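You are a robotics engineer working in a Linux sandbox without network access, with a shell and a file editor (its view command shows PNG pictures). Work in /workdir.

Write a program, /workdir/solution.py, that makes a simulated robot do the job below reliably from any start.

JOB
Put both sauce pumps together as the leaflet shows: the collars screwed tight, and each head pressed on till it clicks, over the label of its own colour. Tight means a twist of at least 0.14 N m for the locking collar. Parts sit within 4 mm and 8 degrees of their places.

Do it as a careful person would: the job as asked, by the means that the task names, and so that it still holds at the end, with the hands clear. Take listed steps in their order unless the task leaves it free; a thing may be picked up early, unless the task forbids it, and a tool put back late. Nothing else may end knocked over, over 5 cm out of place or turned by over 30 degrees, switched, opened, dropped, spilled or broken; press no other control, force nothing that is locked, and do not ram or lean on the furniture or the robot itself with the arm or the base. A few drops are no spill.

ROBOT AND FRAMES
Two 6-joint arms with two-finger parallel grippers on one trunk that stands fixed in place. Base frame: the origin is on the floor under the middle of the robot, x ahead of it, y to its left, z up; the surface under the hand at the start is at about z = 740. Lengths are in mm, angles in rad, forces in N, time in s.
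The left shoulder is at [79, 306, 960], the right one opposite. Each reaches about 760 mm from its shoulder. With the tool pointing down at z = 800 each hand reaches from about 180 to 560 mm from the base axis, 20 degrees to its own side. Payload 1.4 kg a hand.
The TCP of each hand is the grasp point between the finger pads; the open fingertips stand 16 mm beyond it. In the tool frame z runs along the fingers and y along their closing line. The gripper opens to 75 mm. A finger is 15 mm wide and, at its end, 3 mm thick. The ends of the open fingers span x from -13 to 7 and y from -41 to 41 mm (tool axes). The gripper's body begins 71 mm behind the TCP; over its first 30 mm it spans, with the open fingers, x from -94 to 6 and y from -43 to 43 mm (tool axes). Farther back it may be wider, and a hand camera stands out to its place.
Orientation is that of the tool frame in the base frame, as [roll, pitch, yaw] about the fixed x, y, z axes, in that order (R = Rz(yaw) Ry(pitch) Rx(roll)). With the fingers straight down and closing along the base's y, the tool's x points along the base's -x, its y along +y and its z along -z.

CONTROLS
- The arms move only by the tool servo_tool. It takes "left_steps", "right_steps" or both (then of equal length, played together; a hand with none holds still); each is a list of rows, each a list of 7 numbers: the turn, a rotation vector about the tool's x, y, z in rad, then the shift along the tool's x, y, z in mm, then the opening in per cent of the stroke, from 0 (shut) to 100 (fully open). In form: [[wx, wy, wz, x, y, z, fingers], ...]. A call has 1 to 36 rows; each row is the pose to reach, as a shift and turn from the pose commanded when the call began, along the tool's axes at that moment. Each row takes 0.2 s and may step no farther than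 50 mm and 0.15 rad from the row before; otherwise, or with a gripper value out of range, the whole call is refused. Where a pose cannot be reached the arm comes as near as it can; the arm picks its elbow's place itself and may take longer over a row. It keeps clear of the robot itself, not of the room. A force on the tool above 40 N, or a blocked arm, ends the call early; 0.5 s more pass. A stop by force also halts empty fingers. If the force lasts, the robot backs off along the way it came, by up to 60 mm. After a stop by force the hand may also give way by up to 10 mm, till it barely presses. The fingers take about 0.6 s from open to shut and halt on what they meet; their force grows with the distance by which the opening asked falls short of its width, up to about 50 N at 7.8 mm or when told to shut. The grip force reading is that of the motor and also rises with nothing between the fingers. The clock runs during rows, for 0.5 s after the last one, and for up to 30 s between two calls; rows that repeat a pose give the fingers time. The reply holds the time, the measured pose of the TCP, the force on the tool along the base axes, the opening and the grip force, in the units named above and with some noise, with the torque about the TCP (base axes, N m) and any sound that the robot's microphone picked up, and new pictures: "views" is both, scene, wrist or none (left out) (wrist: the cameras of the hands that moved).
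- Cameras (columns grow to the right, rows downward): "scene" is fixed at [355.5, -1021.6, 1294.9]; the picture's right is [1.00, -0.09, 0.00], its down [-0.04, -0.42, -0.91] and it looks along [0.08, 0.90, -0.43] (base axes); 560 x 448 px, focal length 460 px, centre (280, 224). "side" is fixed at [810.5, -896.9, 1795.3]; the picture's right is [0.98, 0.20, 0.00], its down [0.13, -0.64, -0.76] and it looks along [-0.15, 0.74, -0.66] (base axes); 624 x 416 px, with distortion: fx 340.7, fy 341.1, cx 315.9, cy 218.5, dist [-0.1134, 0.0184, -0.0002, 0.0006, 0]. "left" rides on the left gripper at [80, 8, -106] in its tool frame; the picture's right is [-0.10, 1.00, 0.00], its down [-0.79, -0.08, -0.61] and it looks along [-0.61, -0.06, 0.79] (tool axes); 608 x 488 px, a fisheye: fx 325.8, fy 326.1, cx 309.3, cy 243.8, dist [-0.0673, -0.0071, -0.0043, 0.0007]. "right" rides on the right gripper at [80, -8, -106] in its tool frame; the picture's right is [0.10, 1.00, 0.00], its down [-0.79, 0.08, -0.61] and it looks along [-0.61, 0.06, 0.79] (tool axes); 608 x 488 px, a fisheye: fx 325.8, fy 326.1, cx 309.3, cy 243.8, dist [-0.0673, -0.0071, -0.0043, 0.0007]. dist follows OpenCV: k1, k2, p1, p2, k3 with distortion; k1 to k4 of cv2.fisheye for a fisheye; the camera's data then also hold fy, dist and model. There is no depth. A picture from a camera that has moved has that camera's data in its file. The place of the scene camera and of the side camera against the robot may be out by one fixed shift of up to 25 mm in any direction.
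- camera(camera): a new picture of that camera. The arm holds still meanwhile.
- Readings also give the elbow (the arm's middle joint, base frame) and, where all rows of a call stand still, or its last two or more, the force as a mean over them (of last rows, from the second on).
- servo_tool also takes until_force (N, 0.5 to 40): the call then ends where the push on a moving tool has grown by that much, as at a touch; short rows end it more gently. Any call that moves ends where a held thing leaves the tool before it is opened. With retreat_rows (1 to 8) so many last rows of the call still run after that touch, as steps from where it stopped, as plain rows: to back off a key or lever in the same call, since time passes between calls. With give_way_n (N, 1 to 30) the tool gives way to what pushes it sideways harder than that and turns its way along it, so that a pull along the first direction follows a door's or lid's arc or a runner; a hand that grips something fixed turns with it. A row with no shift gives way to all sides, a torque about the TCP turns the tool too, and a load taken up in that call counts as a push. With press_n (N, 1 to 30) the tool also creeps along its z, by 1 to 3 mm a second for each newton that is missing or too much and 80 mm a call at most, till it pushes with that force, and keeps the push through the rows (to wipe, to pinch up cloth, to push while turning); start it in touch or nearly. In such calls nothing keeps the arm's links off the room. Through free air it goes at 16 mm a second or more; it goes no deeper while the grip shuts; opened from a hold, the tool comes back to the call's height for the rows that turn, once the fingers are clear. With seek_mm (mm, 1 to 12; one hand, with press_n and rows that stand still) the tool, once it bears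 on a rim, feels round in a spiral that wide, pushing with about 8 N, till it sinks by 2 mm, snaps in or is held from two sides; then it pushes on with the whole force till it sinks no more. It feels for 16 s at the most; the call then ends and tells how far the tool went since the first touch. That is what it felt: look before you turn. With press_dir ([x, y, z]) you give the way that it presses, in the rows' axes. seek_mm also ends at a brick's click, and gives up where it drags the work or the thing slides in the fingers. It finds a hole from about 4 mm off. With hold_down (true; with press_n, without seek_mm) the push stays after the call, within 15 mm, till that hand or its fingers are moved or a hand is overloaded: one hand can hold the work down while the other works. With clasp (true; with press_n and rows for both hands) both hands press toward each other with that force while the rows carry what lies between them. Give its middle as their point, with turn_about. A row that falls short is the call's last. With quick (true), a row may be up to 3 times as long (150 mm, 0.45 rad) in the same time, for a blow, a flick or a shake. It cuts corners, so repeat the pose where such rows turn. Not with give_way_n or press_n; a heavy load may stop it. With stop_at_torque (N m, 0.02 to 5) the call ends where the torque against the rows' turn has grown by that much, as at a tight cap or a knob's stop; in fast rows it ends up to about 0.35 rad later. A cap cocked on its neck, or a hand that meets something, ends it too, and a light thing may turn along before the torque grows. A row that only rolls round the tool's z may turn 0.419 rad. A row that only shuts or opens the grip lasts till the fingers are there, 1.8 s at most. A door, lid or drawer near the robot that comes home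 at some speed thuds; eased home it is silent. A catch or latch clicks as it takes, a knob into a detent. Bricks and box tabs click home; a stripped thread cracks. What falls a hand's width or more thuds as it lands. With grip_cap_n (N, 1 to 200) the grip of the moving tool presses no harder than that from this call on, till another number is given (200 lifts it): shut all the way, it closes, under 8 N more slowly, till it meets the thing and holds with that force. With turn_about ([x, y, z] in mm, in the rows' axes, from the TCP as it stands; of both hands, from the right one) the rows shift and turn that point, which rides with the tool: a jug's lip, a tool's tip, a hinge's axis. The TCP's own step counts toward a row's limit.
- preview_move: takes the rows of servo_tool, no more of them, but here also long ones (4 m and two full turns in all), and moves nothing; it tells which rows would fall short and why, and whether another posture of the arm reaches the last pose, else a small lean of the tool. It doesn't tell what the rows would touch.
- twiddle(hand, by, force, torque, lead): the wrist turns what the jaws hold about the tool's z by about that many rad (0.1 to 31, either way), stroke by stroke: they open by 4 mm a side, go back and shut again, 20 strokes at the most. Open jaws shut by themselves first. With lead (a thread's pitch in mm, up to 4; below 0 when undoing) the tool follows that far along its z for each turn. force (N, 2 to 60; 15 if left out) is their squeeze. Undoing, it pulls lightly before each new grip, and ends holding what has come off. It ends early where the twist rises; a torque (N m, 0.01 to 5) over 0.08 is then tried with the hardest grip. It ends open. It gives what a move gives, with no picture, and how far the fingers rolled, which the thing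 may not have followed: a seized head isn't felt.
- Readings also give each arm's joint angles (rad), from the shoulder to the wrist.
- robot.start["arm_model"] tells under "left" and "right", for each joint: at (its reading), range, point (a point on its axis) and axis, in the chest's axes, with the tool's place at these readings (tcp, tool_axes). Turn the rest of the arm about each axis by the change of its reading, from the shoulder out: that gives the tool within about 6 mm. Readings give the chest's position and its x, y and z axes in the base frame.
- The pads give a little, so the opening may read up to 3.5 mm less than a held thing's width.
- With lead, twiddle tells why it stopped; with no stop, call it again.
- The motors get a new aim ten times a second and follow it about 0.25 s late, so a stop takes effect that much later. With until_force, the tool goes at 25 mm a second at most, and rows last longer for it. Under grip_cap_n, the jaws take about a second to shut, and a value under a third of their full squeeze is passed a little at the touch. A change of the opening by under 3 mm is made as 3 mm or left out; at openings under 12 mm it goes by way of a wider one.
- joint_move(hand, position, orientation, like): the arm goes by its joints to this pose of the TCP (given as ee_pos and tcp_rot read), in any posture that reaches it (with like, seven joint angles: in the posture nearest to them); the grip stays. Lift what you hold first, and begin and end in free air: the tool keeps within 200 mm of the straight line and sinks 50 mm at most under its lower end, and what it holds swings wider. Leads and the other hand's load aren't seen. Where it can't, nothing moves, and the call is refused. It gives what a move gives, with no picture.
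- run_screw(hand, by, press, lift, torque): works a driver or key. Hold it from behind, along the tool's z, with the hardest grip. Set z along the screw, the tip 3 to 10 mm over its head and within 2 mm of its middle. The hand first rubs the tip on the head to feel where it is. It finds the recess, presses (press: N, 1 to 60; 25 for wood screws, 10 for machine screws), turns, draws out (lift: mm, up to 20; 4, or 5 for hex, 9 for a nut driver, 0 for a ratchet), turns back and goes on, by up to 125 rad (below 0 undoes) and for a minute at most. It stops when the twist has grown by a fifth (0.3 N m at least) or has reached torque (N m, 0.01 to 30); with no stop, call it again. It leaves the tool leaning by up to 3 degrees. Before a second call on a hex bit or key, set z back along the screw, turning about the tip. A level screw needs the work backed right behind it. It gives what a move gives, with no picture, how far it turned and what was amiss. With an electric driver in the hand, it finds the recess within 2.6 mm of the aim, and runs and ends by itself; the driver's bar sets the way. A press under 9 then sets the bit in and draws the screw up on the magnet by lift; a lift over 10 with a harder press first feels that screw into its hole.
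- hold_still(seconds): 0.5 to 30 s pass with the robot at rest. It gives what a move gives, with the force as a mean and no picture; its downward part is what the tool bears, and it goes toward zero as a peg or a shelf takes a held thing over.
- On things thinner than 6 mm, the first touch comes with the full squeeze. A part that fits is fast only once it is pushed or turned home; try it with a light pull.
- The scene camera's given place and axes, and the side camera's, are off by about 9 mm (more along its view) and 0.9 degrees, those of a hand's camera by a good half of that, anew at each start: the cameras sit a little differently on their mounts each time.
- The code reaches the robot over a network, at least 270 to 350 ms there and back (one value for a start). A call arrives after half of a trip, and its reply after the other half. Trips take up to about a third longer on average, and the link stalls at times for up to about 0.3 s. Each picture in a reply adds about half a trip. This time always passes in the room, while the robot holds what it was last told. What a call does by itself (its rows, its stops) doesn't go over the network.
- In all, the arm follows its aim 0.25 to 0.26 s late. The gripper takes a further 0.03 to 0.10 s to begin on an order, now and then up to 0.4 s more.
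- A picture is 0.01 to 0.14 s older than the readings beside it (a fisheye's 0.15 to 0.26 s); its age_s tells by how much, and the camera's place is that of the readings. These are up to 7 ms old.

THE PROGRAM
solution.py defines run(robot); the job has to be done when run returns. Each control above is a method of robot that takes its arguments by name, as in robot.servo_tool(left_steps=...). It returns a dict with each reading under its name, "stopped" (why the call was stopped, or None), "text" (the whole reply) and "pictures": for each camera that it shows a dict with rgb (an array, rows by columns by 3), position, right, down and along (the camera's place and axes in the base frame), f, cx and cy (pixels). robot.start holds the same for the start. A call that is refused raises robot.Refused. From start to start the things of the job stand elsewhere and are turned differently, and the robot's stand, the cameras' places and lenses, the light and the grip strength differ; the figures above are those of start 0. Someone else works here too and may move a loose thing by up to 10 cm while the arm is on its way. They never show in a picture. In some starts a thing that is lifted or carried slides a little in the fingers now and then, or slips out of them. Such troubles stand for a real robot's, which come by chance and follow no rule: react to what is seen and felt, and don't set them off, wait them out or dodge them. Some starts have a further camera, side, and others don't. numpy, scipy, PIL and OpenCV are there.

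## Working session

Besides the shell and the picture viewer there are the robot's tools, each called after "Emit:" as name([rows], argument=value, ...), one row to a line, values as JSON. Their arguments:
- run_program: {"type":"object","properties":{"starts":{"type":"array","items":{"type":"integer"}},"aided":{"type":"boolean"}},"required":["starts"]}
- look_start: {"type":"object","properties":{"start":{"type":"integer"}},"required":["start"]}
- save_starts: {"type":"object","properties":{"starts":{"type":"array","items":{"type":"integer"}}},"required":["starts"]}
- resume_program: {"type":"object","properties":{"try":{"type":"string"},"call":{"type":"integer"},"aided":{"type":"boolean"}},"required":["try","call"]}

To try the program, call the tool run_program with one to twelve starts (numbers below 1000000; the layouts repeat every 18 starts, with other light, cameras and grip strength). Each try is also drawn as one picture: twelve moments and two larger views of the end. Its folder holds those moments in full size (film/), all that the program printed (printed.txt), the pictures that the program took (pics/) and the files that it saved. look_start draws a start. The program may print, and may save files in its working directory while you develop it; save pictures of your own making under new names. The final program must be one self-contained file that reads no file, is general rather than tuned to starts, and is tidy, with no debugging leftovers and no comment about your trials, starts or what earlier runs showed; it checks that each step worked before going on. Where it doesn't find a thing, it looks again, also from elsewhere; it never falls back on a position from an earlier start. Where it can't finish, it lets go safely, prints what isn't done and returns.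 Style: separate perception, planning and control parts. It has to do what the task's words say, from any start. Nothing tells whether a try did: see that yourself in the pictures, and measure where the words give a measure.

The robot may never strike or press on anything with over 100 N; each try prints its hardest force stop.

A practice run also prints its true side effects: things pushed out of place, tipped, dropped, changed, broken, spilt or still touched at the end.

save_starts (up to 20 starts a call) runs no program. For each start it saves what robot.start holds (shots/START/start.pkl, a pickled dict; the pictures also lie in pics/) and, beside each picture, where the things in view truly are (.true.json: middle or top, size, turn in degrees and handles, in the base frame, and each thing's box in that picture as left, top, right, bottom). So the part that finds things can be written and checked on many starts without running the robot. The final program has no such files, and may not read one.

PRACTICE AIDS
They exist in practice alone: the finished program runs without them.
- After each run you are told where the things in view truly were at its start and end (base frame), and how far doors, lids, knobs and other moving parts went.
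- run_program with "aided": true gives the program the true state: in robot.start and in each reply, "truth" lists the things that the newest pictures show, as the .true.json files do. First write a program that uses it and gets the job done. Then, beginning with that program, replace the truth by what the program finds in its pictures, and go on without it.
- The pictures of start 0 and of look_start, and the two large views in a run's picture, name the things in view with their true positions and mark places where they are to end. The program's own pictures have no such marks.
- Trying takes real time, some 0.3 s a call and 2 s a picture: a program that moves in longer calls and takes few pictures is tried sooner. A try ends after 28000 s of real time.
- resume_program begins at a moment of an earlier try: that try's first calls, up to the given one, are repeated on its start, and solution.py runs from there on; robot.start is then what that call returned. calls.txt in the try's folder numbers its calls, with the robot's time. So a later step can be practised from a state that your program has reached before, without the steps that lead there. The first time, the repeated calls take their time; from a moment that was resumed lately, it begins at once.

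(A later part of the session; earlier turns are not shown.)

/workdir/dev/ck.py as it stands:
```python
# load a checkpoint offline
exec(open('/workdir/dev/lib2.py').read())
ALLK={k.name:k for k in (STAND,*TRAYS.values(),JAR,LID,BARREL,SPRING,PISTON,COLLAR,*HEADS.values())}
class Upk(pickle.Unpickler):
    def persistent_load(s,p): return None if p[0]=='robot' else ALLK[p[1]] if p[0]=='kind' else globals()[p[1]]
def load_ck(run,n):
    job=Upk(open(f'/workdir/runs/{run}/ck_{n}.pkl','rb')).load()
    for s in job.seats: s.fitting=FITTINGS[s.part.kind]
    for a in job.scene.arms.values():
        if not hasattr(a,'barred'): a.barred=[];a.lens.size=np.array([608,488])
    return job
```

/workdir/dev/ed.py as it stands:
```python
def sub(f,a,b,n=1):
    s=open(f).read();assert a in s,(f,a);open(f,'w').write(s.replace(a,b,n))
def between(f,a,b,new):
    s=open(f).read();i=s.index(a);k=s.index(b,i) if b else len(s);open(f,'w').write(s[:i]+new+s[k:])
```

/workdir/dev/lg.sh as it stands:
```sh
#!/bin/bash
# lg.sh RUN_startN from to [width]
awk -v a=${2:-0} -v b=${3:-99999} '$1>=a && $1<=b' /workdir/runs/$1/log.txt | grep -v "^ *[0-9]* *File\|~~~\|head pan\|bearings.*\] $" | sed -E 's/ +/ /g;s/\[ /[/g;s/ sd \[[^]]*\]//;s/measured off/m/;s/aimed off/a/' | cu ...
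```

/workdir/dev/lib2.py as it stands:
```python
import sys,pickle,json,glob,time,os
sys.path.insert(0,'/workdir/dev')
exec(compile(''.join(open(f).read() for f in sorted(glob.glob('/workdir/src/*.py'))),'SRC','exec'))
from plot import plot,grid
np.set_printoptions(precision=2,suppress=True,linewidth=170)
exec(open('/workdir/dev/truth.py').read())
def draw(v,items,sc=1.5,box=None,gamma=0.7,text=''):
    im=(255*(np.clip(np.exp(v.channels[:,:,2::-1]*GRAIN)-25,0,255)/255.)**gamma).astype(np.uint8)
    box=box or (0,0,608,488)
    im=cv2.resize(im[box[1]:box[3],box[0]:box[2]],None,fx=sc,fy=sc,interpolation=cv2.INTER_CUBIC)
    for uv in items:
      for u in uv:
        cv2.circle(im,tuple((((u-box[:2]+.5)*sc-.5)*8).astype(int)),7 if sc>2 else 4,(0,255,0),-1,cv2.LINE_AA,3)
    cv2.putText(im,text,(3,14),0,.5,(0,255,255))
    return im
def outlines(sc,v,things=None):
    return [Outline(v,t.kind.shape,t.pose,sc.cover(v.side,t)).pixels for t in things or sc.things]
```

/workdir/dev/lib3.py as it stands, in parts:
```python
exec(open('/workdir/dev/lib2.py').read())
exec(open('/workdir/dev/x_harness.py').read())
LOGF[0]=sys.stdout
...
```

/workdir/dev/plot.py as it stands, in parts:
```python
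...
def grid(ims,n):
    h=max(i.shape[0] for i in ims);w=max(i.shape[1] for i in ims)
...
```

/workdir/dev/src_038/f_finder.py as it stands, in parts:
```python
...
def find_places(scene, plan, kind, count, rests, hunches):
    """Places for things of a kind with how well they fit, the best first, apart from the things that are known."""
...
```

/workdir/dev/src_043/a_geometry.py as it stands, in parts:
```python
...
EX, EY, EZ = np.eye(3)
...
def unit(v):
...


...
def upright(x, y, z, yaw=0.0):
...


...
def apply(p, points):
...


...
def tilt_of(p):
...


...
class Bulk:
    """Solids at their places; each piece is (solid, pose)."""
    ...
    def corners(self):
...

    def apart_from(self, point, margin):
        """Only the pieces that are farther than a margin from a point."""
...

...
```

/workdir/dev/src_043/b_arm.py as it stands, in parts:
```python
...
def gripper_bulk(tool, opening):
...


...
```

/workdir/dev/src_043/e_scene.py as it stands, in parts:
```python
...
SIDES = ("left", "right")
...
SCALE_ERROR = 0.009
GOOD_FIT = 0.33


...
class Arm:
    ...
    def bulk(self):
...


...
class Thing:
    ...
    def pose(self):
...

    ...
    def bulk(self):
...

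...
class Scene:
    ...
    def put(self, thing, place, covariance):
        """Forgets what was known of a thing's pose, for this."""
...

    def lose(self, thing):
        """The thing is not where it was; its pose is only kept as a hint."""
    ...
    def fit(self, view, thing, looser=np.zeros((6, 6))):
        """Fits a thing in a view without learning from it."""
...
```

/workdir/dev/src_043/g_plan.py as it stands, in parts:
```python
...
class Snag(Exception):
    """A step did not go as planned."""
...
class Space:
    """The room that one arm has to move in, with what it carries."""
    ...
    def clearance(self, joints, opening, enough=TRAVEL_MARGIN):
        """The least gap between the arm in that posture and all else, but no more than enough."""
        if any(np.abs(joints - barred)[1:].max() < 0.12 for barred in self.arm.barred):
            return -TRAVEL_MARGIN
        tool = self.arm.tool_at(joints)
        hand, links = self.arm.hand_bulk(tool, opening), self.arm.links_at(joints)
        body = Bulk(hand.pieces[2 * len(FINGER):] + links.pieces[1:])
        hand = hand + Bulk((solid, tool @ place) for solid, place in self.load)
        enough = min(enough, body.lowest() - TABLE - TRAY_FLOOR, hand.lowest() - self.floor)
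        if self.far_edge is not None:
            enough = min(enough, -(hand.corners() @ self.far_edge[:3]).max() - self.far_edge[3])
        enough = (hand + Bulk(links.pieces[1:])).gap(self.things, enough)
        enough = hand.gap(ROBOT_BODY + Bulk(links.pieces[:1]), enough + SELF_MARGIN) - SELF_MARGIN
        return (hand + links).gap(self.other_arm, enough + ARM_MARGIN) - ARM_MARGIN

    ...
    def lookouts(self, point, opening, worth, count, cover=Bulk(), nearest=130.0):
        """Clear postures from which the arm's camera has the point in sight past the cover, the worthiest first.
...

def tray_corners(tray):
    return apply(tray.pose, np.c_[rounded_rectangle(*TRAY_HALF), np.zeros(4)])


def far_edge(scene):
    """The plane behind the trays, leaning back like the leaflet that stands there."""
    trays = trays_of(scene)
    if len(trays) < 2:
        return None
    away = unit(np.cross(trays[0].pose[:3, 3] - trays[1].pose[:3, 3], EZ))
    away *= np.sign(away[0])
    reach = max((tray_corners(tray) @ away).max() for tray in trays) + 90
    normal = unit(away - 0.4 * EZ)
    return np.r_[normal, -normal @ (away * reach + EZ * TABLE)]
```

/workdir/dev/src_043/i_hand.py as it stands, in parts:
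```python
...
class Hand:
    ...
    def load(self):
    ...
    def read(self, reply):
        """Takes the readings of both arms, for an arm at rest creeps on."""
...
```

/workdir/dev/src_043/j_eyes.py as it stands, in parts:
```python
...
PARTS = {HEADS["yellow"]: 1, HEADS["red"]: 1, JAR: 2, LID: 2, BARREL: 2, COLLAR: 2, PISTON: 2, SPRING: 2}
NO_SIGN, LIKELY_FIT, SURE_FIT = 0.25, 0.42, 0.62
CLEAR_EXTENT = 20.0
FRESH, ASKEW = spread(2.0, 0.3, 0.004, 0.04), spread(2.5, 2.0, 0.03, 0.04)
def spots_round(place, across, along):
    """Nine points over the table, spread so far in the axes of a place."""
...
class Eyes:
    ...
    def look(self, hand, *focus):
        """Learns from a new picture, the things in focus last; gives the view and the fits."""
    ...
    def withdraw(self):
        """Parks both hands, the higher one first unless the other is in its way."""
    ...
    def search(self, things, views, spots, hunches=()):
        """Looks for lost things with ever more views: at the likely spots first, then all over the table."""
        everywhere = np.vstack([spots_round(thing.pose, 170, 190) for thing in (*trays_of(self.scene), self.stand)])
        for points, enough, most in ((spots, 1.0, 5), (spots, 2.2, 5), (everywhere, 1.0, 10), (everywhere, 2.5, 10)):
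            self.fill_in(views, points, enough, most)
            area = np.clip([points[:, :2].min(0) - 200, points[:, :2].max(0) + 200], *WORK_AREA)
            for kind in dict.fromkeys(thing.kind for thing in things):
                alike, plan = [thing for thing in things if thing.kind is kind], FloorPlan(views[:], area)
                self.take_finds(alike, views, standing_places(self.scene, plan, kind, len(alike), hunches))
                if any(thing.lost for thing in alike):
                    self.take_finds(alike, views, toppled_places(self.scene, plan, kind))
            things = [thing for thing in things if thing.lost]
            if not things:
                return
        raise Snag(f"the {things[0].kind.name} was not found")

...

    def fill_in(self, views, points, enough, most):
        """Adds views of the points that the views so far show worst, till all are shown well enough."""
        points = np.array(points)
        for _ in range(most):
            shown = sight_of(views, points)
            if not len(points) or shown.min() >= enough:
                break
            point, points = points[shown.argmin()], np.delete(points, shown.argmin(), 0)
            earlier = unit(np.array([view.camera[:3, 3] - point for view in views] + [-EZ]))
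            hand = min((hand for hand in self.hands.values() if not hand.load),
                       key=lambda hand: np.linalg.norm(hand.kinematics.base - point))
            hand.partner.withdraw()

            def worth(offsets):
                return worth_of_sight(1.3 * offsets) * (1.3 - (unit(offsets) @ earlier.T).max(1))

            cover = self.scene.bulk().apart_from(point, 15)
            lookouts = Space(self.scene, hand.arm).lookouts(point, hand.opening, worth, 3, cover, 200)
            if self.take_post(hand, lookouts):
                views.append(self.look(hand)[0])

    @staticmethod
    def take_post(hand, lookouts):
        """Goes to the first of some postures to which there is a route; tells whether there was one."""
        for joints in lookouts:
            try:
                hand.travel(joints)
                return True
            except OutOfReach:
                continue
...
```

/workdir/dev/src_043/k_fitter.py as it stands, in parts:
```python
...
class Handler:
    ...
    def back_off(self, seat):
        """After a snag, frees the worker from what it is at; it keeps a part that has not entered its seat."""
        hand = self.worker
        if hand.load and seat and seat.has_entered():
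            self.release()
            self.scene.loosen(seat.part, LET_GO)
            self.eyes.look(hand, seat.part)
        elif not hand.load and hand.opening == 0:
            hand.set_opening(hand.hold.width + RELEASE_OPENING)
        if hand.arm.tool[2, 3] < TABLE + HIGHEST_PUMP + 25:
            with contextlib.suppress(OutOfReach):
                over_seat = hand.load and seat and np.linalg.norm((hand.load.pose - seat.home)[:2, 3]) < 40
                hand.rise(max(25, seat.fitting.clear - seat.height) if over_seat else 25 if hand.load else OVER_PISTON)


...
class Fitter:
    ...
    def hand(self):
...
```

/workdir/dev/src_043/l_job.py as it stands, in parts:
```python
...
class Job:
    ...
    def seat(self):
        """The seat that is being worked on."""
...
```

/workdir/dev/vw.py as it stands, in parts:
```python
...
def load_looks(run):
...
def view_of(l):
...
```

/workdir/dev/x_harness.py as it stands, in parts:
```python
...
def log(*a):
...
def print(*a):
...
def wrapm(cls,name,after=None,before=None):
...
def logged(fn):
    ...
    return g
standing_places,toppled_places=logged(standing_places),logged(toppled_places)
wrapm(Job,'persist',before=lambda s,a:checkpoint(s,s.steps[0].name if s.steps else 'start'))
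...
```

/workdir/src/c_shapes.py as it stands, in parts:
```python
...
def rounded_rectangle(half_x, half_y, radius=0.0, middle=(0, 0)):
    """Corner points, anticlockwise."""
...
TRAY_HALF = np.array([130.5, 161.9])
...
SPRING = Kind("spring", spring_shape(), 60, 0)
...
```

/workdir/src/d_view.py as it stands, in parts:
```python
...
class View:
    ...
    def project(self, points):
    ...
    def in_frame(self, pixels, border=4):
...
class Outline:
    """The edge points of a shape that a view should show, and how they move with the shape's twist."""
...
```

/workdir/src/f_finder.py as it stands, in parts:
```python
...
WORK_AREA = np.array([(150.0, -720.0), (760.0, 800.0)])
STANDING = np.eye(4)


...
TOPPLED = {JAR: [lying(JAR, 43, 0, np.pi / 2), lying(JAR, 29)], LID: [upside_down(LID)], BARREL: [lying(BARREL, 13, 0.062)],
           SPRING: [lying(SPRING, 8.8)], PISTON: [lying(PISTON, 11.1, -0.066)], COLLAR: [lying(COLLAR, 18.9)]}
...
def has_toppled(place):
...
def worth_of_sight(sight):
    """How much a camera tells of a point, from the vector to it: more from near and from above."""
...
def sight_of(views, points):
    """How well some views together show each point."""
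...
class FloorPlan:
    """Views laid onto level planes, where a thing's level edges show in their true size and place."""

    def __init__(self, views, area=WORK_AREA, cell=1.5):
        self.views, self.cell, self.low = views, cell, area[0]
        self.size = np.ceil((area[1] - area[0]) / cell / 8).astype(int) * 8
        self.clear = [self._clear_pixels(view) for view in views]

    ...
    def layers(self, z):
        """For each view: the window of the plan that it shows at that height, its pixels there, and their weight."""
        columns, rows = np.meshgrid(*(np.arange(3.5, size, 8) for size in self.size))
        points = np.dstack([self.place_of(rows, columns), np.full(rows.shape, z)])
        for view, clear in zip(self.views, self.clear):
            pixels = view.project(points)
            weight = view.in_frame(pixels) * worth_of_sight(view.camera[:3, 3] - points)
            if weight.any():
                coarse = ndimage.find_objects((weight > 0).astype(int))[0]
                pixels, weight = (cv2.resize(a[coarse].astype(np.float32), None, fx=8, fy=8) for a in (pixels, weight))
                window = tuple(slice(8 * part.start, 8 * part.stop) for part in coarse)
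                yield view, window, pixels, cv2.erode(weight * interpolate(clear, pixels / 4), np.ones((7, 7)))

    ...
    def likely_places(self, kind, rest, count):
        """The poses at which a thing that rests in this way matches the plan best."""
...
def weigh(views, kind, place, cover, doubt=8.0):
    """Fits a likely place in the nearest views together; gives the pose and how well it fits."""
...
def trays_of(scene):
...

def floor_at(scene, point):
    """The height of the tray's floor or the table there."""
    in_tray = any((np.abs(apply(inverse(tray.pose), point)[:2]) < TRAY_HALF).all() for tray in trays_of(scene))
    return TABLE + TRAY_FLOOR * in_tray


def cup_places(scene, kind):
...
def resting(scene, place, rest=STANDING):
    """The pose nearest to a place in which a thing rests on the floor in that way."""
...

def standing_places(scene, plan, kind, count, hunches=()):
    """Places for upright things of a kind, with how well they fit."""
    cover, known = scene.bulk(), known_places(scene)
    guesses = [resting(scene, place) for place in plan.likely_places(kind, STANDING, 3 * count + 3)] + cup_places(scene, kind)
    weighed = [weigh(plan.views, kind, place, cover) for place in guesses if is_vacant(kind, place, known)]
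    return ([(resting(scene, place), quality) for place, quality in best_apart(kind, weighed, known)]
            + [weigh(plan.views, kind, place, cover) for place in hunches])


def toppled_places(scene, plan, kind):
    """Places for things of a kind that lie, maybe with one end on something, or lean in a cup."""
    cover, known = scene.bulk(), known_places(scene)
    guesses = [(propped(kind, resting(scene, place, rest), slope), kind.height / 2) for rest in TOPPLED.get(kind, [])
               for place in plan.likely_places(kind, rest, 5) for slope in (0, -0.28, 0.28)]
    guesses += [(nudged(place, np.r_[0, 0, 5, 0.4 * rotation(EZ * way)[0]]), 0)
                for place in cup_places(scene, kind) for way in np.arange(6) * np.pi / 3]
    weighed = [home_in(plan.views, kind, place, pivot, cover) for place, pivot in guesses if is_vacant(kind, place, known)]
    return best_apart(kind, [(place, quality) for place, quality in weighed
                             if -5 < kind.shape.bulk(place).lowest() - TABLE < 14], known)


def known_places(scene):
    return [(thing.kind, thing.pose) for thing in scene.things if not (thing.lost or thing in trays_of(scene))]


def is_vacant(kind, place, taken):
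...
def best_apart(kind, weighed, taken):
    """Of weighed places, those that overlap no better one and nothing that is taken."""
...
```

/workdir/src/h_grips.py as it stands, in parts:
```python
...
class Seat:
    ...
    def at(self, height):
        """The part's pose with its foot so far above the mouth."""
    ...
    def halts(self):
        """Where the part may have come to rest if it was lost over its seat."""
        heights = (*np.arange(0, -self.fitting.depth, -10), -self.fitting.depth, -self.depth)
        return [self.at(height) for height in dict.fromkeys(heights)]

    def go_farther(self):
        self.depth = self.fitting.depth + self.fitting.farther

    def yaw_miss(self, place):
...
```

```bash
cd /workdir; grep -n "^ 637" runs/044_start21/log.txt | cut -c1-700; sed -n '630,642p' runs/044_start21/calls.txt | cut -c1-300; ls runs/044_start21/; tail -5 runs/044_start21/printed.txt | cut -c1-400; dev/lg.sh 044_start21 600 626 200 | tail -22; dev/lg.sh 044_start21 649 690 200 | head -40
```

```text
519: 637    ! servo_tool stopped in row 1 (left hand): the force on the tool passed its limit at 40 N (the readings are from after the stop); the commanded pose is now the measured one ['stopped in row 1 (left hand): the force on the tool passed its limit at 40 N (the readings are from after the stop); the commanded pose is now the measured one'] 36.4 38.5
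520: 637 >>> Snag: the left arm stopped: stopped in row 1 (left hand): the force on the tool passed its limit at 40 N (the readings are from after the stop); the commanded pose is now the measured one
521: 637     at do > push_home > measure > look > picture > play
522: 637     truth sta [474 201 765] y-114 t0 jar [495 248 798] y-116 t0 lid [495 248 855] y-117 t0 bar [494 247 834] y-116 t0 spr [494 246 815] y-131 t0 pis [495 247 889] y-145 t0 jar [454 153 798] y-114 t0 lid [454 153 855] y66 t0 bar [454 155 834] y-113 t0 spr [453 155 815] y-82 t1 pis [454 157 889] y-70 t4 col [494 247 885] y-53 t0 hea [340 -66 758] y129 t0 col [453 159 897] y36 t0 hea [366 555 758] y-95 t0 tra [ 453 -125  749] y-90 t0
523: 637 CHECKPOINT snag rss 249 t 1761.9 wall 2533 cpu 152
630 1749.4 s servo_tool
631 1750.9 s servo_tool
632 1753.6 s servo_tool
633 1754.7 s servo_tool
634 1756.3 s servo_tool
635 1759.1 s servo_tool
636 1760.2 s servo_tool
637 1761.9 s servo_tool
638 1763.2 s servo_tool
639 1765.4 s servo_tool
640 1766.5 s servo_tool
641 1770.3 s servo_tool
642 1774.2 s servo_tool
calls.txt
ck_0.pkl
ck_129.pkl
ck_161.pkl
ck_194.pkl
ck_239.pkl
ck_287.pkl
ck_324.pkl
ck_362.pkl
ck_408.pkl
ck_452.pkl
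ck_46.pkl
ck_488.pkl
ck_606.pkl
ck_637.pkl
ck_661.pkl
ck_786.pkl
ck_826.pkl
ck_868.pkl
ck_90.pkl
film
film.png
log.txt
looks.pkl
pics
printed.txt
solution.py
637 Snag: the left arm stopped: stopped in row 1 (left hand): the force on the tool passed its limit at 40 N (the readings are from after the stop); the commanded pose is now the measured one
868 Both pumps are together.
 601 stroke 199 tight True total 1079 idle 0.07 z -40.9 -0.01 0.04 -0.04 0.02 -0.01 -0.01 -0.03 -0.01 -0.04 0.01 0.02 0.12 0.14 0.14 0.23 0.21 0.28 F [-2.5 1. -0.1] M [0.06 -0.04 -0.07]
 605 SCREWED left pitch 10 sweep 220 off [0.6 -1.6 -40.9] rot [-0.5 -0.1 1.7] col [494 248 886] y146 t0
 606 look l lid:0.49/91 *piston:0.56/30 *collar:0.48/47
 606 >>> Done: screwing the yellow pump's collar tight
 606 CHECKPOINT fitting the red pump's collar rss 249 t 1687.0 wall 2414 cpu 144
 606 TAKE collar left at [421. -45. 744.] tilt 0 pitch 10 cost 1.1 h 3
 608 look l *collar:0.86/45
 610 look l *collar:0.85/71
 612 look l *collar:0.92/81
 614 gripped 36.4 27.0 place [1.1 0. 20.9] F [1.1 -0.8 0.3] M [0.02 0.01 -0.02]
 616 look l *collar:0.93/61
 618 look l *piston:0.40/15
 620 look r *piston:0.64/28 *collar:0.95/23
 621 look l *piston:0.44/14 *collar:0.75/62
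 621 m [-1.8 1.1 28.4] rot [-0.3 -0. 0.1] q 0.80 st 0.2 | col [453 154 956] y36 t1 pis [454 155 889] y-69 t0
 622 a [-0.3 -0.4 5.9] rot [-0.3 -0.5 -0. ] at mouth [-0.81 -0.2 ]
 623 look r *piston:0.69/12 *collar:0.81/22
 624 look l *piston:0.00/0 *collar:0.66/61
 624 m [-0.1 -0.7 6.1] rot [-0.5 -0.7 -0. ] q 0.69 st 0.2 | col [455 153 933] y36 t1 pis [454 155 889] y-69 t0
 625 a [0.2 -0.7 6.2] rot [-0.2 -0.8 -0.1] at mouth [-0.31 -0.44]
 626 dipped off [-0.7 -0.4 -7.1] rot [0.5 0.8 -0.1] at mouth [0.15 -0.8 ] F [-1.9 0.6 -0.1] M [0.01 0.01 0. ]
 649 look l piston:0.47/29 *collar:0.56/50
 652 look l *collar:0.64/68
 654 gripped 36.4 27.3 place [0.2 0. 19.6] F [-0.3 0.9 0.6] M [-0.03 -0.04 0.03]
 655 look l *piston:0.58/43 *collar:0.74/47
 655 m [-0.2 1.3 -35.9] rot [-0.1 -1.4 0. ] q 0.72 st 1.0 | col [454 154 891] y36 t0 pis [454 154 889] y-70 t1
 655 NO WATCHER
 656 lowered (0, 3) off [0.6 1.3 -36.2] rot [0.2 -0.1 0.2] F [-2.9 1.1 1.7] M [0. -0.12 0.03]
 657 look l *piston:0.64/43 *collar:0.73/45
 657 m [-0.3 1.3 -36.2] rot [0.2 -0.2 -0.1] q 0.72 st 1.2 | col [455 154 892] y36 t1 pis [455 153 890] y-70 t1
 661 look l *piston:0.50/28 *collar:0.56/49
 661 m [0.2 1. -35.9] rot [-0.1 -0.6 0.2] q 0.55 st 1.1 | col [454 154 891] y36 t0 pis [454 153 889] y-70 t1
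 661 >>> Done: fitting the red pump's collar
 661 CHECKPOINT screwing the red pump's collar tight rss 249 t 1820.8 wall 2595 cpu 156
 663 look l collar:0.45/38 piston:0.41/23 *collar:0.52/40
 665 look l piston:0.43/29 *collar:0.57/47
 669 look l *collar:0.83/60
 671 gripped 36.7 26.6 place [1.3 0. 20. ] F [1. -0.6 -0.1] M [-0.01 0.01 0.02]
 684 stroke 220 tight False total 220 idle 0.06 z -37.8 0.00 0.00 0.02 0.00 -0.01 -0.00 0.02 0.02 0.01 -0.03 0.03 0.00 0.01 F [-2.1 0.5 2.6] M [-0.02 -0.09 0.07]
 689 look l *collar:0.78/60
```

```bash
cd /workdir; export OMP_NUM_THREADS=1 OPENBLAS_NUM_THREADS=1
cat > /tmp/e.py <<'E'
exec(open('/workdir/dev/ed.py').read())
g=open('src/g_plan.py').read();i=g.index('\n\ndef tray_corners');moved=g[i:];open('src/g_plan.py','w').write(g[:i])
sub('src/f_finder.py','''\n\ndef floor_at(''',moved+'''\n\ndef floor_at(''')
sub('src/f_finder.py','''    trays = trays_of(scene)
    if len(trays) < 2:
        return None
''','''    trays = trays_of(scene)
    if len(trays) < 2:
        return FAR_AWAY
''')
sub('src/f_finder.py','''STANDING = np.eye(4)
''','''FAR_AWAY = np.array([1.0, 0, 0, -2000])
STANDING = np.eye(4)
''')
sub('src/g_plan.py','''        if self.far_edge is not None:
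            enough = min(enough, -(hand.corners() @ self.far_edge[:3]).max() - self.far_edge[3])
''','''        enough = min(enough, -(hand.corners() @ self.far_edge[:3]).max() - self.far_edge[3])
''')
sub('src/f_finder.py','''    def __init__(self, views, area=WORK_AREA, cell=1.5):
        self.views, self.cell, self.low = views, cell, area[0]
''','''    def __init__(self, views, area=WORK_AREA, cell=1.5, limit=FAR_AWAY):
        self.views, self.cell, self.low, self.limit = views, cell, area[0], limit
''')
sub('src/f_finder.py','''        for view, clear in zip(self.views, self.clear):
            pixels = view.project(points)
            weight = view.in_frame(pixels) * worth''','''        within = points @ self.limit[:3] + self.limit[3] < 0
        for view, clear in zip(self.views, self.clear):
            pixels = view.project(points)
            weight = within * view.in_frame(pixels) * worth''')
between('src/f_finder.py','def standing_places','def toppled_places','''def standing_places(scene, plan, kind, count):
    """Places for upright things of a kind, with how well they fit."""
    cover, known = scene.bulk(), known_places(scene)
    guesses = [resting(scene, place) for place in plan.likely_places(kind, STANDING, 3 * count + 3)] + cup_places(scene, kind)
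    weighed = [weigh(plan.views, kind, place, cover) for place in guesses if is_vacant(kind, place, known)]
    return [(resting(scene, place), quality) for place, quality in best_apart(kind, weighed, known)]


''')
sub('src/f_finder.py','''def known_places(''','''def find_places(scene, plan, kind, count, hunches):
    """Places for so many things of a kind, the best first. Toppled ones fit more freely, so they count a little less."""
    found = standing_places(scene, plan, kind, count)
    hunches = [weigh(plan.views, kind, place, scene.bulk()) for place in hunches]
    if sum(quality > SURE_FIT for _, quality in found + hunches) < count:
        found = best_apart(kind, found + [(place, quality - 0.05) for place, quality in toppled_places(scene, plan, kind)], [])
    return sorted(found + hunches, key=lambda entry: -entry[1])


def known_places(''')
sub('src/j_eyes.py','''NO_SIGN, LIKELY_FIT, SURE_FIT = 0.25, 0.42, 0.62
''','')
sub('src/e_scene.py','''GOOD_FIT = 0.33
''','''NO_SIGN, GOOD_FIT, LIKELY_FIT, SURE_FIT = 0.25, 0.33, 0.42, 0.62
''')
between('src/j_eyes.py','        for points, enough, most in (','    def fill_in','''        for points, enough, most, least in ((spots, 1.0, 5, LIKELY_FIT), (spots, 2.2, 5, LIKELY_FIT - 0.05),
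                                            (everywhere, 1.0, 10, GOOD_FIT), (everywhere, 2.5, 10, GOOD_FIT)):
            self.fill_in(views, points, enough, most)
            area = np.clip([points[:, :2].min(0) - 200, points[:, :2].max(0) + 200], *WORK_AREA)
            for kind in dict.fromkeys(thing.kind for thing in things):
                alike = [thing for thing in things if thing.kind is kind]
                plan = FloorPlan(views[:], area, limit=far_edge(self.scene))
                for place, quality in find_places(self.scene, plan, kind, len(alike), hunches):
                    if alike and quality > least and self.confirm(alike[0], views, place, quality):
                        alike.pop(0)
            things = [thing for thing in things if thing.lost]
            if not things:
                return
        raise Snag(f"the {things[0].kind.name} was not found")

    def confirm(self, thing, views, place, quality):
        """Gives a lost thing a place, if it is sure or a near look bears it out."""
        doubtful = quality < SURE_FIT or has_toppled(place)
        if doubtful:
            self.fill_in(views, [apply(place, EZ * thing.kind.height / 2)], np.inf, 1)
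        self.scene.put(thing, place, ASKEW if tilt_of(place) > 0.04 else FRESH)
        if doubtful and self.scene.fit(views[-1], thing).quality < LIKELY_FIT + 0.04:
            self.scene.lose(thing)
        return not thing.lost

''')
sub('src/h_grips.py','''        heights = (*np.arange(0, -self.fitting.depth, -10), -self.fitting.depth, -self.depth)
        return [self.at(height) for height in dict.fromkeys(heights)]
''','''        heights = (*np.arange(0, -self.fitting.depth, -10), -self.fitting.depth, -self.depth)
        return [self.at(height) for height in dict.fromkeys(heights) if self.is_under_part(150)]

    def is_under_part(self, within):
        return np.linalg.norm((self.part.pose - self.home)[:2, 3]) < within
''')
sub('src/k_fitter.py','''seat and np.linalg.norm((hand.load.pose - seat.home)[:2, 3]) < 40''','''seat and seat.is_under_part(40)''')
E
python /tmp/e.py; grep -n "far_edge\|tray_corners" src/*.py; tail -12 src/g_plan.py; cat dev/t40.py | head -40
```

```text
src/f_finder.py:205:def tray_corners(tray):
src/f_finder.py:209:def far_edge(scene):
src/f_finder.py:216:    reach = max((tray_corners(tray) @ away).max() for tray in trays) + 90
src/g_plan.py:65:        self.far_edge = far_edge(scene)
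src/g_plan.py:76:        enough = min(enough, -(hand.corners() @ self.far_edge[:3]).max() - self.far_edge[3])
src/h_grips.py:230:    corners = np.vstack([tray_corners(tray) for tray in trays_of(scene)])[:, :2]
src/j_eyes.py:96:                plan = FloorPlan(views[:], area, limit=far_edge(self.scene))
    facing = arm.lens.in_frame(arm.lens.project(seen), 75)
    tools = np.tile(np.eye(4), (facing.sum(), 1, 1))
    tools[:, :3, :3], tools[:, :3, 3] = turns[facing], offsets[facing] - turns[facing] @ arm.eye[:3, 3]
    return offsets[facing], tools, seen[facing]


def through(postures, step):
    """A dense path through some postures."""
    path = [postures[0]]
    for start, end in zip(postures, postures[1:]):
        path.extend(np.linspace(start, end, 1 + max(1, int(np.ceil(np.abs(end - start).max() / step))))[1:])
    return path
exec(open('/workdir/dev/vw.py').read().split("if __name__")[0])
exec(open('/workdir/dev/ck.py').read().split('\n',2)[2])
CASES=((100,406,(661,414,767),106),(101,264,(520,364,801),16),(103,245,(519,-328,767),95),(104,333,(546,339,799),32))
def case(s,n0,count=5,skip=0):
    L=load_looks('038_start%d'%s);job=load_ck('038_start%d'%s,n0);views=[]
    for n in [n for n in L if n>n0][skip:skip+count]:
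        l=L[n];v=view_of(l);v.cover=gripper_bulk(*l['tools'][l['side']]);views.append(v)
    return job,views
def weigh2(views, kind, place, cover, doubt):
    middle = apply(place, EZ * kind.height / 2)
    views = [view for view in views if view.in_frame(view.project(middle), 25)
             and not (view.cover + cover).hides(view.camera[:3, 3], middle[None], 0)[0]]
    views = sorted(views, key=lambda view: np.linalg.norm(view.camera[:3, 3] - middle))[:4]
    for view in views*2:
        fit = fit_shape(view, kind.shape, place, doubt, view.cover + cover)
        if fit.quality>GOOD_FIT:
            damping = np.linalg.inv(np.eye(6) + fit.information @ spread(1.5,1.5,.02,.02))
            doubt = np.linalg.inv(np.linalg.inv(doubt)+damping@fit.information);doubt=(doubt+doubt.T)/2
            place = nudged(place, doubt@damping@fit.evidence)
    for covariance in (spread(1.5, 1.5, 0.02, 0.02), spread(0.6, 0.6, 0.005, 0.005)):
        fits = [fit_shape(view, kind.shape, place, covariance, view.cover + cover) for view in views] + [NO_FIT]
        information = sum(fit.information for fit in fits) + np.linalg.inv(covariance)
        place = nudged(place, np.linalg.solve(information, sum(fit.evidence for fit in fits)))
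    return place, joint_quality(fits, 8),[(round(f.quality,2),round(f.extent)) for f in fits[:-1]]
def doubt_of(kind,place,pivot):
    axis=np.r_[0,0,0,place[:3,2]]
    m=about(-place[:3,2]*pivot)
    return m@spread(3,6,.13,.1)@m.T+np.outer(axis,axis)*.3**2
if __name__=='__main__':
  for s,n0,c,tl in CASES:
    job,views=case(s,n0);sc=job.scene;part=job.seat.part;kind=part.kind;cover=sc.bulk()
    t0=time.time()
    pts=spots_round(part.pose,90,90);area=np.clip([pts[:, :2].min(0) - 200, pts[:, :2].max(0) + 200], *WORK_AREA)
    plan=FloorPlan(views,area)
    g=[(resting(sc,p,r),55) for r in TOPPLED[kind] for p in plan.likely_places(kind,r,6)]
    cup=min(cup_places(sc,kind),key=lambda p:np.linalg.norm(p[:3,3]-part.pose[:3,3]))
    g+=[(nudged(cup,np.r_[0,0,5,.4*np.cos(a),.4*np.sin(a),0]),0) for a in np.arange(8)*np.pi/4]
    print('==',s,c,tl)
    for p,pv in g:
        q=weigh2(views,kind,p,cover,doubt_of(kind,p,pv))
```

```bash
cd /workdir; export OMP_NUM_THREADS=1 OPENBLAS_NUM_THREADS=1
cat > /tmp/e.py <<'E'
exec(open('/workdir/dev/ed.py').read())
between('src/j_eyes.py','    def confirm','    @staticmethod','''    def confirm(self, thing, views, place, quality):
        """Gives a lost thing a place, if it is sure or a near look bears it out."""
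        doubtful = quality < SURE_FIT or has_toppled(place)
        looked = doubtful and self.add_view(views, apply(place, EZ * thing.kind.height / 2))
        self.scene.put(thing, place, ASKEW if tilt_of(place) > 0.04 else FRESH)
        if (self.scene.fit(views[-1], thing).quality if looked else quality) < LIKELY_FIT + 0.04:
            self.scene.lose(thing)
        return not thing.lost

    def fill_in(self, views, points, enough, most):
        """Adds views of the points that the views so far show worst, till all are shown well enough."""
        for _ in range(most):
            shown = sight_of(views, points)
            if not len(points) or shown.min() >= enough:
                break
            self.add_view(views, points[shown.argmin()])
            points = np.delete(points, shown.argmin(), 0)

    def add_view(self, views, point):
        """Looks at a point from a new side; tells whether a hand could."""
        earlier = unit(np.array([view.camera[:3, 3] - point for view in views] + [-EZ]))
        hand = min((hand for hand in self.hands.values() if not hand.load),
                   key=lambda hand: np.linalg.norm(hand.kinematics.base - point))
        hand.partner.withdraw()

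        def worth(offsets):
            return worth_of_sight(1.3 * offsets) * (1.3 - (unit(offsets) @ earlier.T).max(1))

        cover = self.scene.bulk().apart_from(point, 15)
        if not self.take_post(hand, Space(self.scene, hand.arm).lookouts(point, hand.opening, worth, 3, cover, 200)):
            return False
        views.append(self.look(hand)[0])
        return True

''')
sub('dev/x_harness.py','standing_places,toppled_places=logged(standing_places),logged(toppled_places)','''find_places,toppled_places=logged(find_places),logged(toppled_places)
wrapm(Eyes,'confirm',lambda s,r,t,v,p,q:q<SURE_FIT and log('   confirm',t.kind.name,apply(p,EZ*t.kind.height/2).round(),'%.2f'%q,r))''')
E
python /tmp/e.py
cat > dev/t48.py <<'E'
exec(open('/workdir/dev/vw.py').read().split("if __name__")[0])
exec(open('/workdir/dev/ck.py').read().split('\n',2)[2])
def case(run,ck,n0,count=5,skip=0):
    L=load_looks(run);job=load_ck(run,ck);views=[]
    for n in [n for n in L if n>n0][skip:skip+count]:
        l=L[n];v=view_of(l);v.cover=gripper_bulk(*l['tools'][l['side']]);views.append(v)
    return job,views
for run,ck,n0,cnt in (('044_start206',76,0,4),('044_start206',76,0,14),('044_start207',413,413,5),('038_start100',406,406,5),('038_start101',264,264,5),('038_start103',245,245,5),('038_start104',333,333,5),('044_start205',264,264,4),('044_start205',295,295,4),('044_start205',365,365,4),('044_start205',498,498,5)):
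    job,views=case(run,ck,n0,cnt);sc=job.scene
    part=next(t for t in sc.things if t.lost) if any(t.lost for t in sc.things) else job.seat.part
    kind=part.kind;t0=time.time()
    pts=spots_round(part.pose,90,90) if n0 else np.array([(300,-500,0),(500,500,0)])
    area=np.clip([pts[:, :2].min(0) - 200, pts[:, :2].max(0) + 200], *WORK_AREA)
    r=find_places(sc,FloorPlan(views,area,limit=far_edge(sc)),kind,1,job.seat.halts() if n0 else ())
    print('==',run,ck,kind.name,' | '.join('%s t%.0f %.2f'%(apply(p,EZ*kind.height/2).round(),np.degrees(tilt_of(p)),q) for p,q in r[:4]),'%.0f s'%(time.time()-t0),flush=True)
E
python dev/t48.py
```

```text
== 044_start206 76 piston [ 358. -265.  788.] t0 0.60 | [205. 257. 761.] t80 0.26 | [ 345. -508.  784.] t0 0.24 | [ 282. -511.  784.] t0 0.21 4 s
== 044_start206 76 piston [ 358. -266.  788.] t0 0.75 | [ 428. -191.  788.] t0 0.03 3 s
== 044_start207 413 spring [702. -39. 770.] t0 0.51 | [719.  13. 770.] t0 0.44 | [520. -92. 766.] t31 0.35 | [469. -87. 774.] t0 0.27 5 s
== 038_start100 406 barrel [661. 412. 765.] t106 0.60 | [519. 319. 799.] t0 0.25 | [429. 371. 799.] t0 0.22 | [ 602. -217.  799.] t0 0.00 14 s
== 038_start101 264 barrel [511. 367. 802.] t17 0.50 | [349. 283. 799.] t0 0.19 | [432. 251. 776.] t93 0.15 10 s
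== 038_start103 245 barrel [ 517. -333.  767.] t95 0.54 | [ 327. -346.  799.] t0 0.23 | [422. -61. 795.] t0 0.20 | [ 586. -108.  795.] t0 0.19 17 s
== 038_start104 333 barrel [547. 338. 800.] t32 0.57 | [344. 227. 799.] t0 0.23 | [ 515. -272.  799.] t0 0.22 | [388. 229. 799.] t0 0.17 11 s
== 044_start205 264 barrel [ 432. -341.  768.] t75 0.56 | [ 340. -377.  795.] t0 0.27 | [ 450. -116.  799.] t0 0.17 | [ 380. -388.  795.] t0 0.00 11 s
== 044_start205 295 barrel [ 435. -321.  772.] t108 0.24 | [247. 562. 799.] t0 0.24 | [ 451. -117.  799.] t0 0.22 | [398. -70. 799.] t0 0.21 9 s
== 044_start205 365 barrel [ 342. -171.  760.] t86 0.63 | [ 315. -120.  765.] t94 0.44 | [ 365. -379.  795.] t0 0.28 | [ 409. -374.  795.] t0 0.19 11 s
== 044_start205 498 barrel [331. 317. 756.] t86 0.69 | [341. 374. 759.] t93 0.41 | [247. 197. 888.] t1 0.38 | [257. 197. 877.] t1 0.37 10 s
```

```bash
cd /workdir; export OMP_NUM_THREADS=1 OPENBLAS_NUM_THREADS=1
cat > dev/t49.py <<'E'
exec(open('/workdir/dev/t48.py').read().split("for run,ck")[0])
job,views=case('044_start207',413,413,6);sc=job.scene
e=far_edge(sc);print(e,[t.pose[:3,3] for t in trays_of(sc)])
ys=np.arange(-300,700,8.);ims=[]
for v in views[1:]:
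    items=[]
    for z in (740,800):
        P=np.c_[-(e[3]+e[1]*ys+e[2]*z)/e[0],ys,np.full(len(ys),z)];u=v.project(P);items.append(u[v.in_frame(u)])
    items.append(Outline(v,SPRING.shape,upright(702,-39,740),Bulk()).pixels)
    ims.append(draw(v,items,1.0))
part=job.seat.part;kind=SPRING
pts=spots_round(part.pose,90,90);area=np.clip([pts[:, :2].min(0) - 200, pts[:, :2].max(0) + 200], *WORK_AREA)
plan=FloorPlan(views[:5],area,limit=e)
print([apply(p,EZ*30).round() for p in plan.likely_places(kind,TOPPLED[kind][0],12)])
cv2.imwrite('v/a.jpg',grid(ims,3),[1,88])
E
python dev/t49.py; grep "truth" runs/044_start207/log.txt | tail -1 | cut -c200-700
```

```text
[   0.93   -0.05   -0.37 -405.25] [array([505.01, 537.49, 740.06]), array([ 464.43, -177.22,  740.  ])]
[array([ 303., -196.,  751.]), array([ 303., -166.,  751.]), array([ 302., -126.,  751.]), array([ 302., -106.,  751.]), array([ 264., -172.,  751.]), array([264., -87., 751.]), array([717., 137., 751.]), array([713., 116., 751.]), array([708.,  98., 751.]), array([ 264., -121.,  751.]), array([687., -16., 751.]), array([690.,   0., 751.])]
 lid [363 130 855] y79 t0 bar [363 129 834] y-11 t0 spr [ 491 -104  761] y-48 t107 pis [ 458 -163  788] y-90 t0 col [460 457 752] y-3 t0 hea [ 352 -161  758] y-101 t0 col [423 -95 752] y0 t0 hea [385 510 758] y-93 t0 lea [791  83 873] y-103 t0
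```

View /workdir/v/a.jpg

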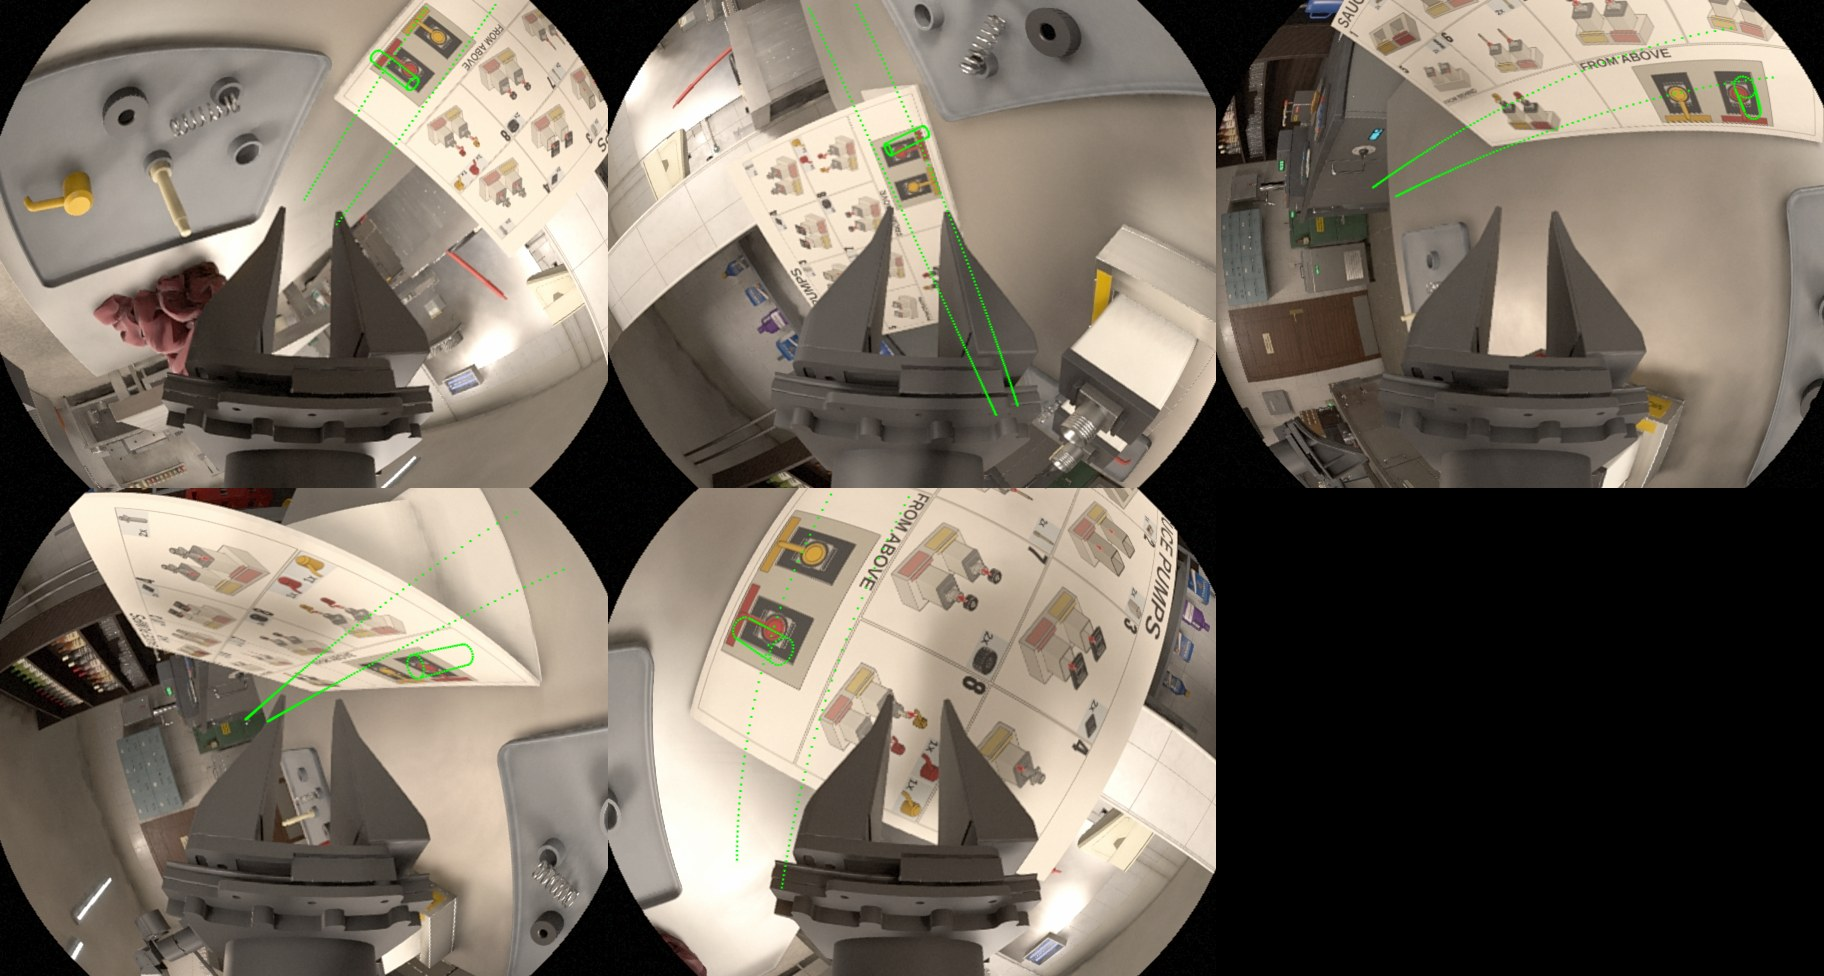

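```bash
cd /workdir; export OMP_NUM_THREADS=1 OPENBLAS_NUM_THREADS=1
cat > dev/t50.py <<'E'
exec(open('/workdir/dev/lib2.py').read())
import re
LEA={};TR={};ST={}
for f in glob.glob('shots/*/pics/*.true.json'):
    s=int(f.split('/')[1])%18;t=json.load(open(f));t=t['things'] if isinstance(t,dict) else t
    for x in t:
        if 'leaflet' in x['name'] and 'centre' in x: LEA[s]=x
        if 'tray' in x['name'] and 'centre' in x: TR[s,x['name'].split()[0]]=x
        if 'stand' in x['name'] and 'centre' in x: ST[s]=x
for d in glob.glob('runs/03[6-8]*/')+glob.glob('runs/044*/'):
    s=int(d.split('start')[1][:-1])%18
    for l in pickle.load(open(d+'looks.pkl','rb'))[:12]:
        for x in l.get('truth',[]):
            if 'leaflet' in x['name'] and 'centre' in x: LEA.setdefault(s,x)
            if 'tray' in x['name'] and 'centre' in x: TR.setdefault((s,x['name'].split()[0]),x)
pickle.dump((LEA,TR,ST),open('dev/leaf.pkl','wb'))
print(LEA[9])
for s in range(18):
    l=LEA.get(s);print(s,l and (l['centre'],l['size'],l['yaw']),[(TR[s,k]['centre'][:2],TR[s,k]['yaw']) for k in SIDES if (s,k) in TR],ST[s]['centre'][:2])
E
python dev/t50.py
```

```text
Traceback (most recent call last):
  File "/workdir/dev/t50.py", line 12, in <module>
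    for l in pickle.load(open(d+'looks.pkl','rb'))[:12]:
                         ~~~~^^^^^^^^^^^^^^^^^^^^
FileNotFoundError: [Errno 2] No such file or directory: 'runs/037_start9/looks.pkl'
```

```bash
cd /workdir; export OMP_NUM_THREADS=1 OPENBLAS_NUM_THREADS=1
sed -i "s|^    s=int(d.split('start')\[1\]\[:-1\])%18|    if not os.path.exists(d+'looks.pkl'): continue\n&|; s|'rb'))\[:12\]|'rb'))[:400]|" dev/t50.py; python dev/t50.py
```

```text
{'name': 'sauce pump leaflet', 'centre': [791.0, 83.0, 873.0], 'size': [420.0, 193.0, 265.0], 'yaw': -103.0, 'tilt': 0, 'foot_top_z': [740.0, 1005.0]}
0 None [([405.0, 326.0], -98.0), ([403.0, -325.0], -90.0)] [361.0, -27.0]
1 ([832.0, 66.0, 873.0], [420.0, 193.0, 265.0], -72.0) [([475.0, 417.0], -93.0), ([450.0, -277.0], -93.0)] [428.0, 91.0]
2 ([817.0, 70.0, 873.0], [420.0, 193.0, 265.0], -84.0) [([453.0, 418.0], -87.0), ([466.0, -227.0], -91.0)] [482.0, 136.0]
3 ([839.0, 321.0, 873.0], [420.0, 193.0, 265.0], -76.0) [([475.0, 576.0], -95.0), ([453.0, -125.0], -90.0)] [473.0, 201.0]
4 ([736.0, -22.0, 873.0], [420.0, 193.0, 265.0], -89.0) [([401.0, 374.0], -91.0), ([403.0, -275.0], -90.0)] [352.0, 39.0]
5 ([788.0, -30.0, 873.0], [420.0, 193.0, 265.0], -103.0) [([418.0, 451.0], -84.0), ([389.0, -227.0], -93.0)] [430.0, 150.0]
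6 ([733.0, 84.0, 873.0], [420.0, 193.0, 265.0], -87.0) [([352.0, 363.0], -84.0), ([358.0, -282.0], -86.0)] [319.0, 22.0]
7 ([713.0, 267.0, 873.0], [420.0, 193.0, 265.0], -78.0) [([348.0, 550.0], -91.0), ([353.0, -125.0], -90.0)] [298.0, 181.0]
8 ([733.0, -43.0, 873.0], [420.0, 193.0, 265.0], -105.0) [([365.0, 344.0], -78.0), ([353.0, -275.0], -90.0)] [386.0, 75.0]
9 ([791.0, 83.0, 873.0], [420.0, 193.0, 265.0], -103.0) [([494.0, 535.0], -92.0), ([453.0, -175.0], -90.0)] [375.0, 181.0]
10 ([870.0, 14.0, 873.0], [420.0, 193.0, 265.0], -100.0) [([499.0, 430.0], -94.0), ([503.0, -225.0], -90.0)] [471.0, 129.0]
11 ([762.0, 79.0, 873.0], [420.0, 193.0, 265.0], -99.0) [([406.0, 357.0], -81.0), ([394.0, -334.0], -90.0)] [394.0, 97.0]
12 ([759.0, 153.0, 873.0], [420.0, 193.0, 265.0], -90.0) [([393.0, 509.0], -84.0), ([403.0, -179.0], -88.0)] [353.0, 135.0]
13 ([720.0, 68.0, 873.0], [420.0, 193.0, 265.0], -86.0) [([363.0, 311.0], -95.0), ([362.0, -336.0], -93.0)] [363.0, 66.0]
14 ([778.0, -65.0, 873.0], [420.0, 193.0, 265.0], -75.0) [([423.0, 357.0], -88.0), ([420.0, -290.0], -84.0)] [333.0, 34.0]
15 ([775.0, 21.0, 873.0], [420.0, 193.0, 265.0], -77.0) [([427.0, 368.0], -97.0), ([403.0, -275.0], -90.0)] [335.0, 7.0]
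16 ([776.0, 10.0, 873.0], [420.0, 193.0, 265.0], -93.0) [([481.0, 440.0], -84.0), ([459.0, -278.0], -104.0)] [394.0, 83.0]
17 ([758.0, 92.0, 873.0], [420.0, 193.0, 265.0], -94.0) [([427.0, 408.0], -94.0), ([403.0, -275.0], -90.0)] [359.0, 62.0]
```

```bash
cd /workdir; export OMP_NUM_THREADS=1 OPENBLAS_NUM_THREADS=1
cat > dev/t51.py <<'E'
exec(open('/workdir/dev/lib2.py').read())
LEA,TR,ST=pickle.load(open('dev/leaf.pkl','rb'))
for s,l in sorted(LEA.items()):
    a,b=(np.array(TR[s,k]['centre']) for k in SIDES);away=unit(np.cross(a-b,EZ));away*=np.sign(away[0])
    C=apply(upright(*l['centre'][:2],740,np.radians(l['yaw'])),[(210,-96.5,0),(-210,-96.5,0)])
    cs=np.vstack([apply(upright(*TR[s,k]['centre'][:2],740,np.radians(TR[s,k]['yaw'])),np.c_[rounded_rectangle(*TRAY_HALF),np.zeros(4)]) for k in SIDES])
    print(s,'corners from mid line',((C-a)@away).round(),'from tray reach',(C@away-(cs@away).max()).round(),'C',C[:,:2].round().tolist(),'stand from line %.0f'%((np.array(ST[s]['centre'])-a)@away))
E
python dev/t51.py; ls shots/9/pics; python - <<'E'
import cv2
a=cv2.imread('/workdir/shots/9/pics/000_scene.png');b=cv2.imread('/workdir/shots/8/pics/000_scene.png')
import numpy as np
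cv2.imwrite('/workdir/v/a.jpg',cv2.resize(np.hstack([a,b]),None,fx=1.4,fy=1.4))
E
```

```text
1 corners from mid line [351. 207.] from tray reach [187.  43.] C [[805.0, -164.0], [675.0, 236.0]] stand from line -35
2 corners from mid line [278. 243.] from tray reach [112.  76.] C [[743.0, -149.0], [699.0, 269.0]] stand from line 23
3 corners from mid line [336. 222.] from tray reach [167.  53.] C [[796.0, 94.0], [695.0, 501.0]] stand from line 10
4 corners from mid line [240. 234.] from tray reach [76. 70.] C [[643.0, -234.0], [636.0, 186.0]] stand from line -50
5 corners from mid line [257. 334.] from tray reach [ 78. 154.] C [[647.0, -213.0], [741.0, 196.0]] stand from line 25
6 corners from mid line [291. 273.] from tray reach [117.  99.] C [[648.0, -131.0], [626.0, 289.0]] stand from line -36
7 corners from mid line [310. 226.] from tray reach [145.  61.] C [[662.0, 42.0], [575.0, 452.0]] stand from line -53
8 corners from mid line [231. 332.] from tray reach [ 44. 145.] C [[585.0, -221.0], [694.0, 185.0]] stand from line 26
9 corners from mid line [192. 263.] from tray reach [23. 94.] C [[650.0, -100.0], [744.0, 309.0]] stand from line -98
10 corners from mid line [236. 311.] from tray reach [ 64. 140.] C [[738.0, -176.0], [811.0, 238.0]] stand from line -30
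11 corners from mid line [236. 294.] from tray reach [ 54. 112.] C [[634.0, -113.0], [700.0, 302.0]] stand from line -7
12 corners from mid line [261. 267.] from tray reach [88. 94.] C [[662.0, -57.0], [662.0, 363.0]] stand from line -45
13 corners from mid line [276. 246.] from tray reach [104.  74.] C [[638.0, -148.0], [609.0, 271.0]] stand from line 0
14 corners from mid line [319. 209.] from tray reach [144.  33.] C [[739.0, -293.0], [630.0, 113.0]] stand from line -89
15 corners from mid line [322. 213.] from tray reach [150.  40.] C [[728.0, -205.0], [634.0, 204.0]] stand from line -78
16 corners from mid line [207. 216.] from tray reach [21. 30.] C [[669.0, -195.0], [691.0, 225.0]] stand from line -76
17 corners from mid line [238. 253.] from tray reach [72. 86.] C [[647.0, -111.0], [676.0, 308.0]] stand from line -56
000_left.json
000_left.png
000_left.true.json
000_right.json
000_right.png
000_right.true.json
000_scene.json
000_scene.png
000_scene.true.json
000_side.json
000_side.png
000_side.true.json
```

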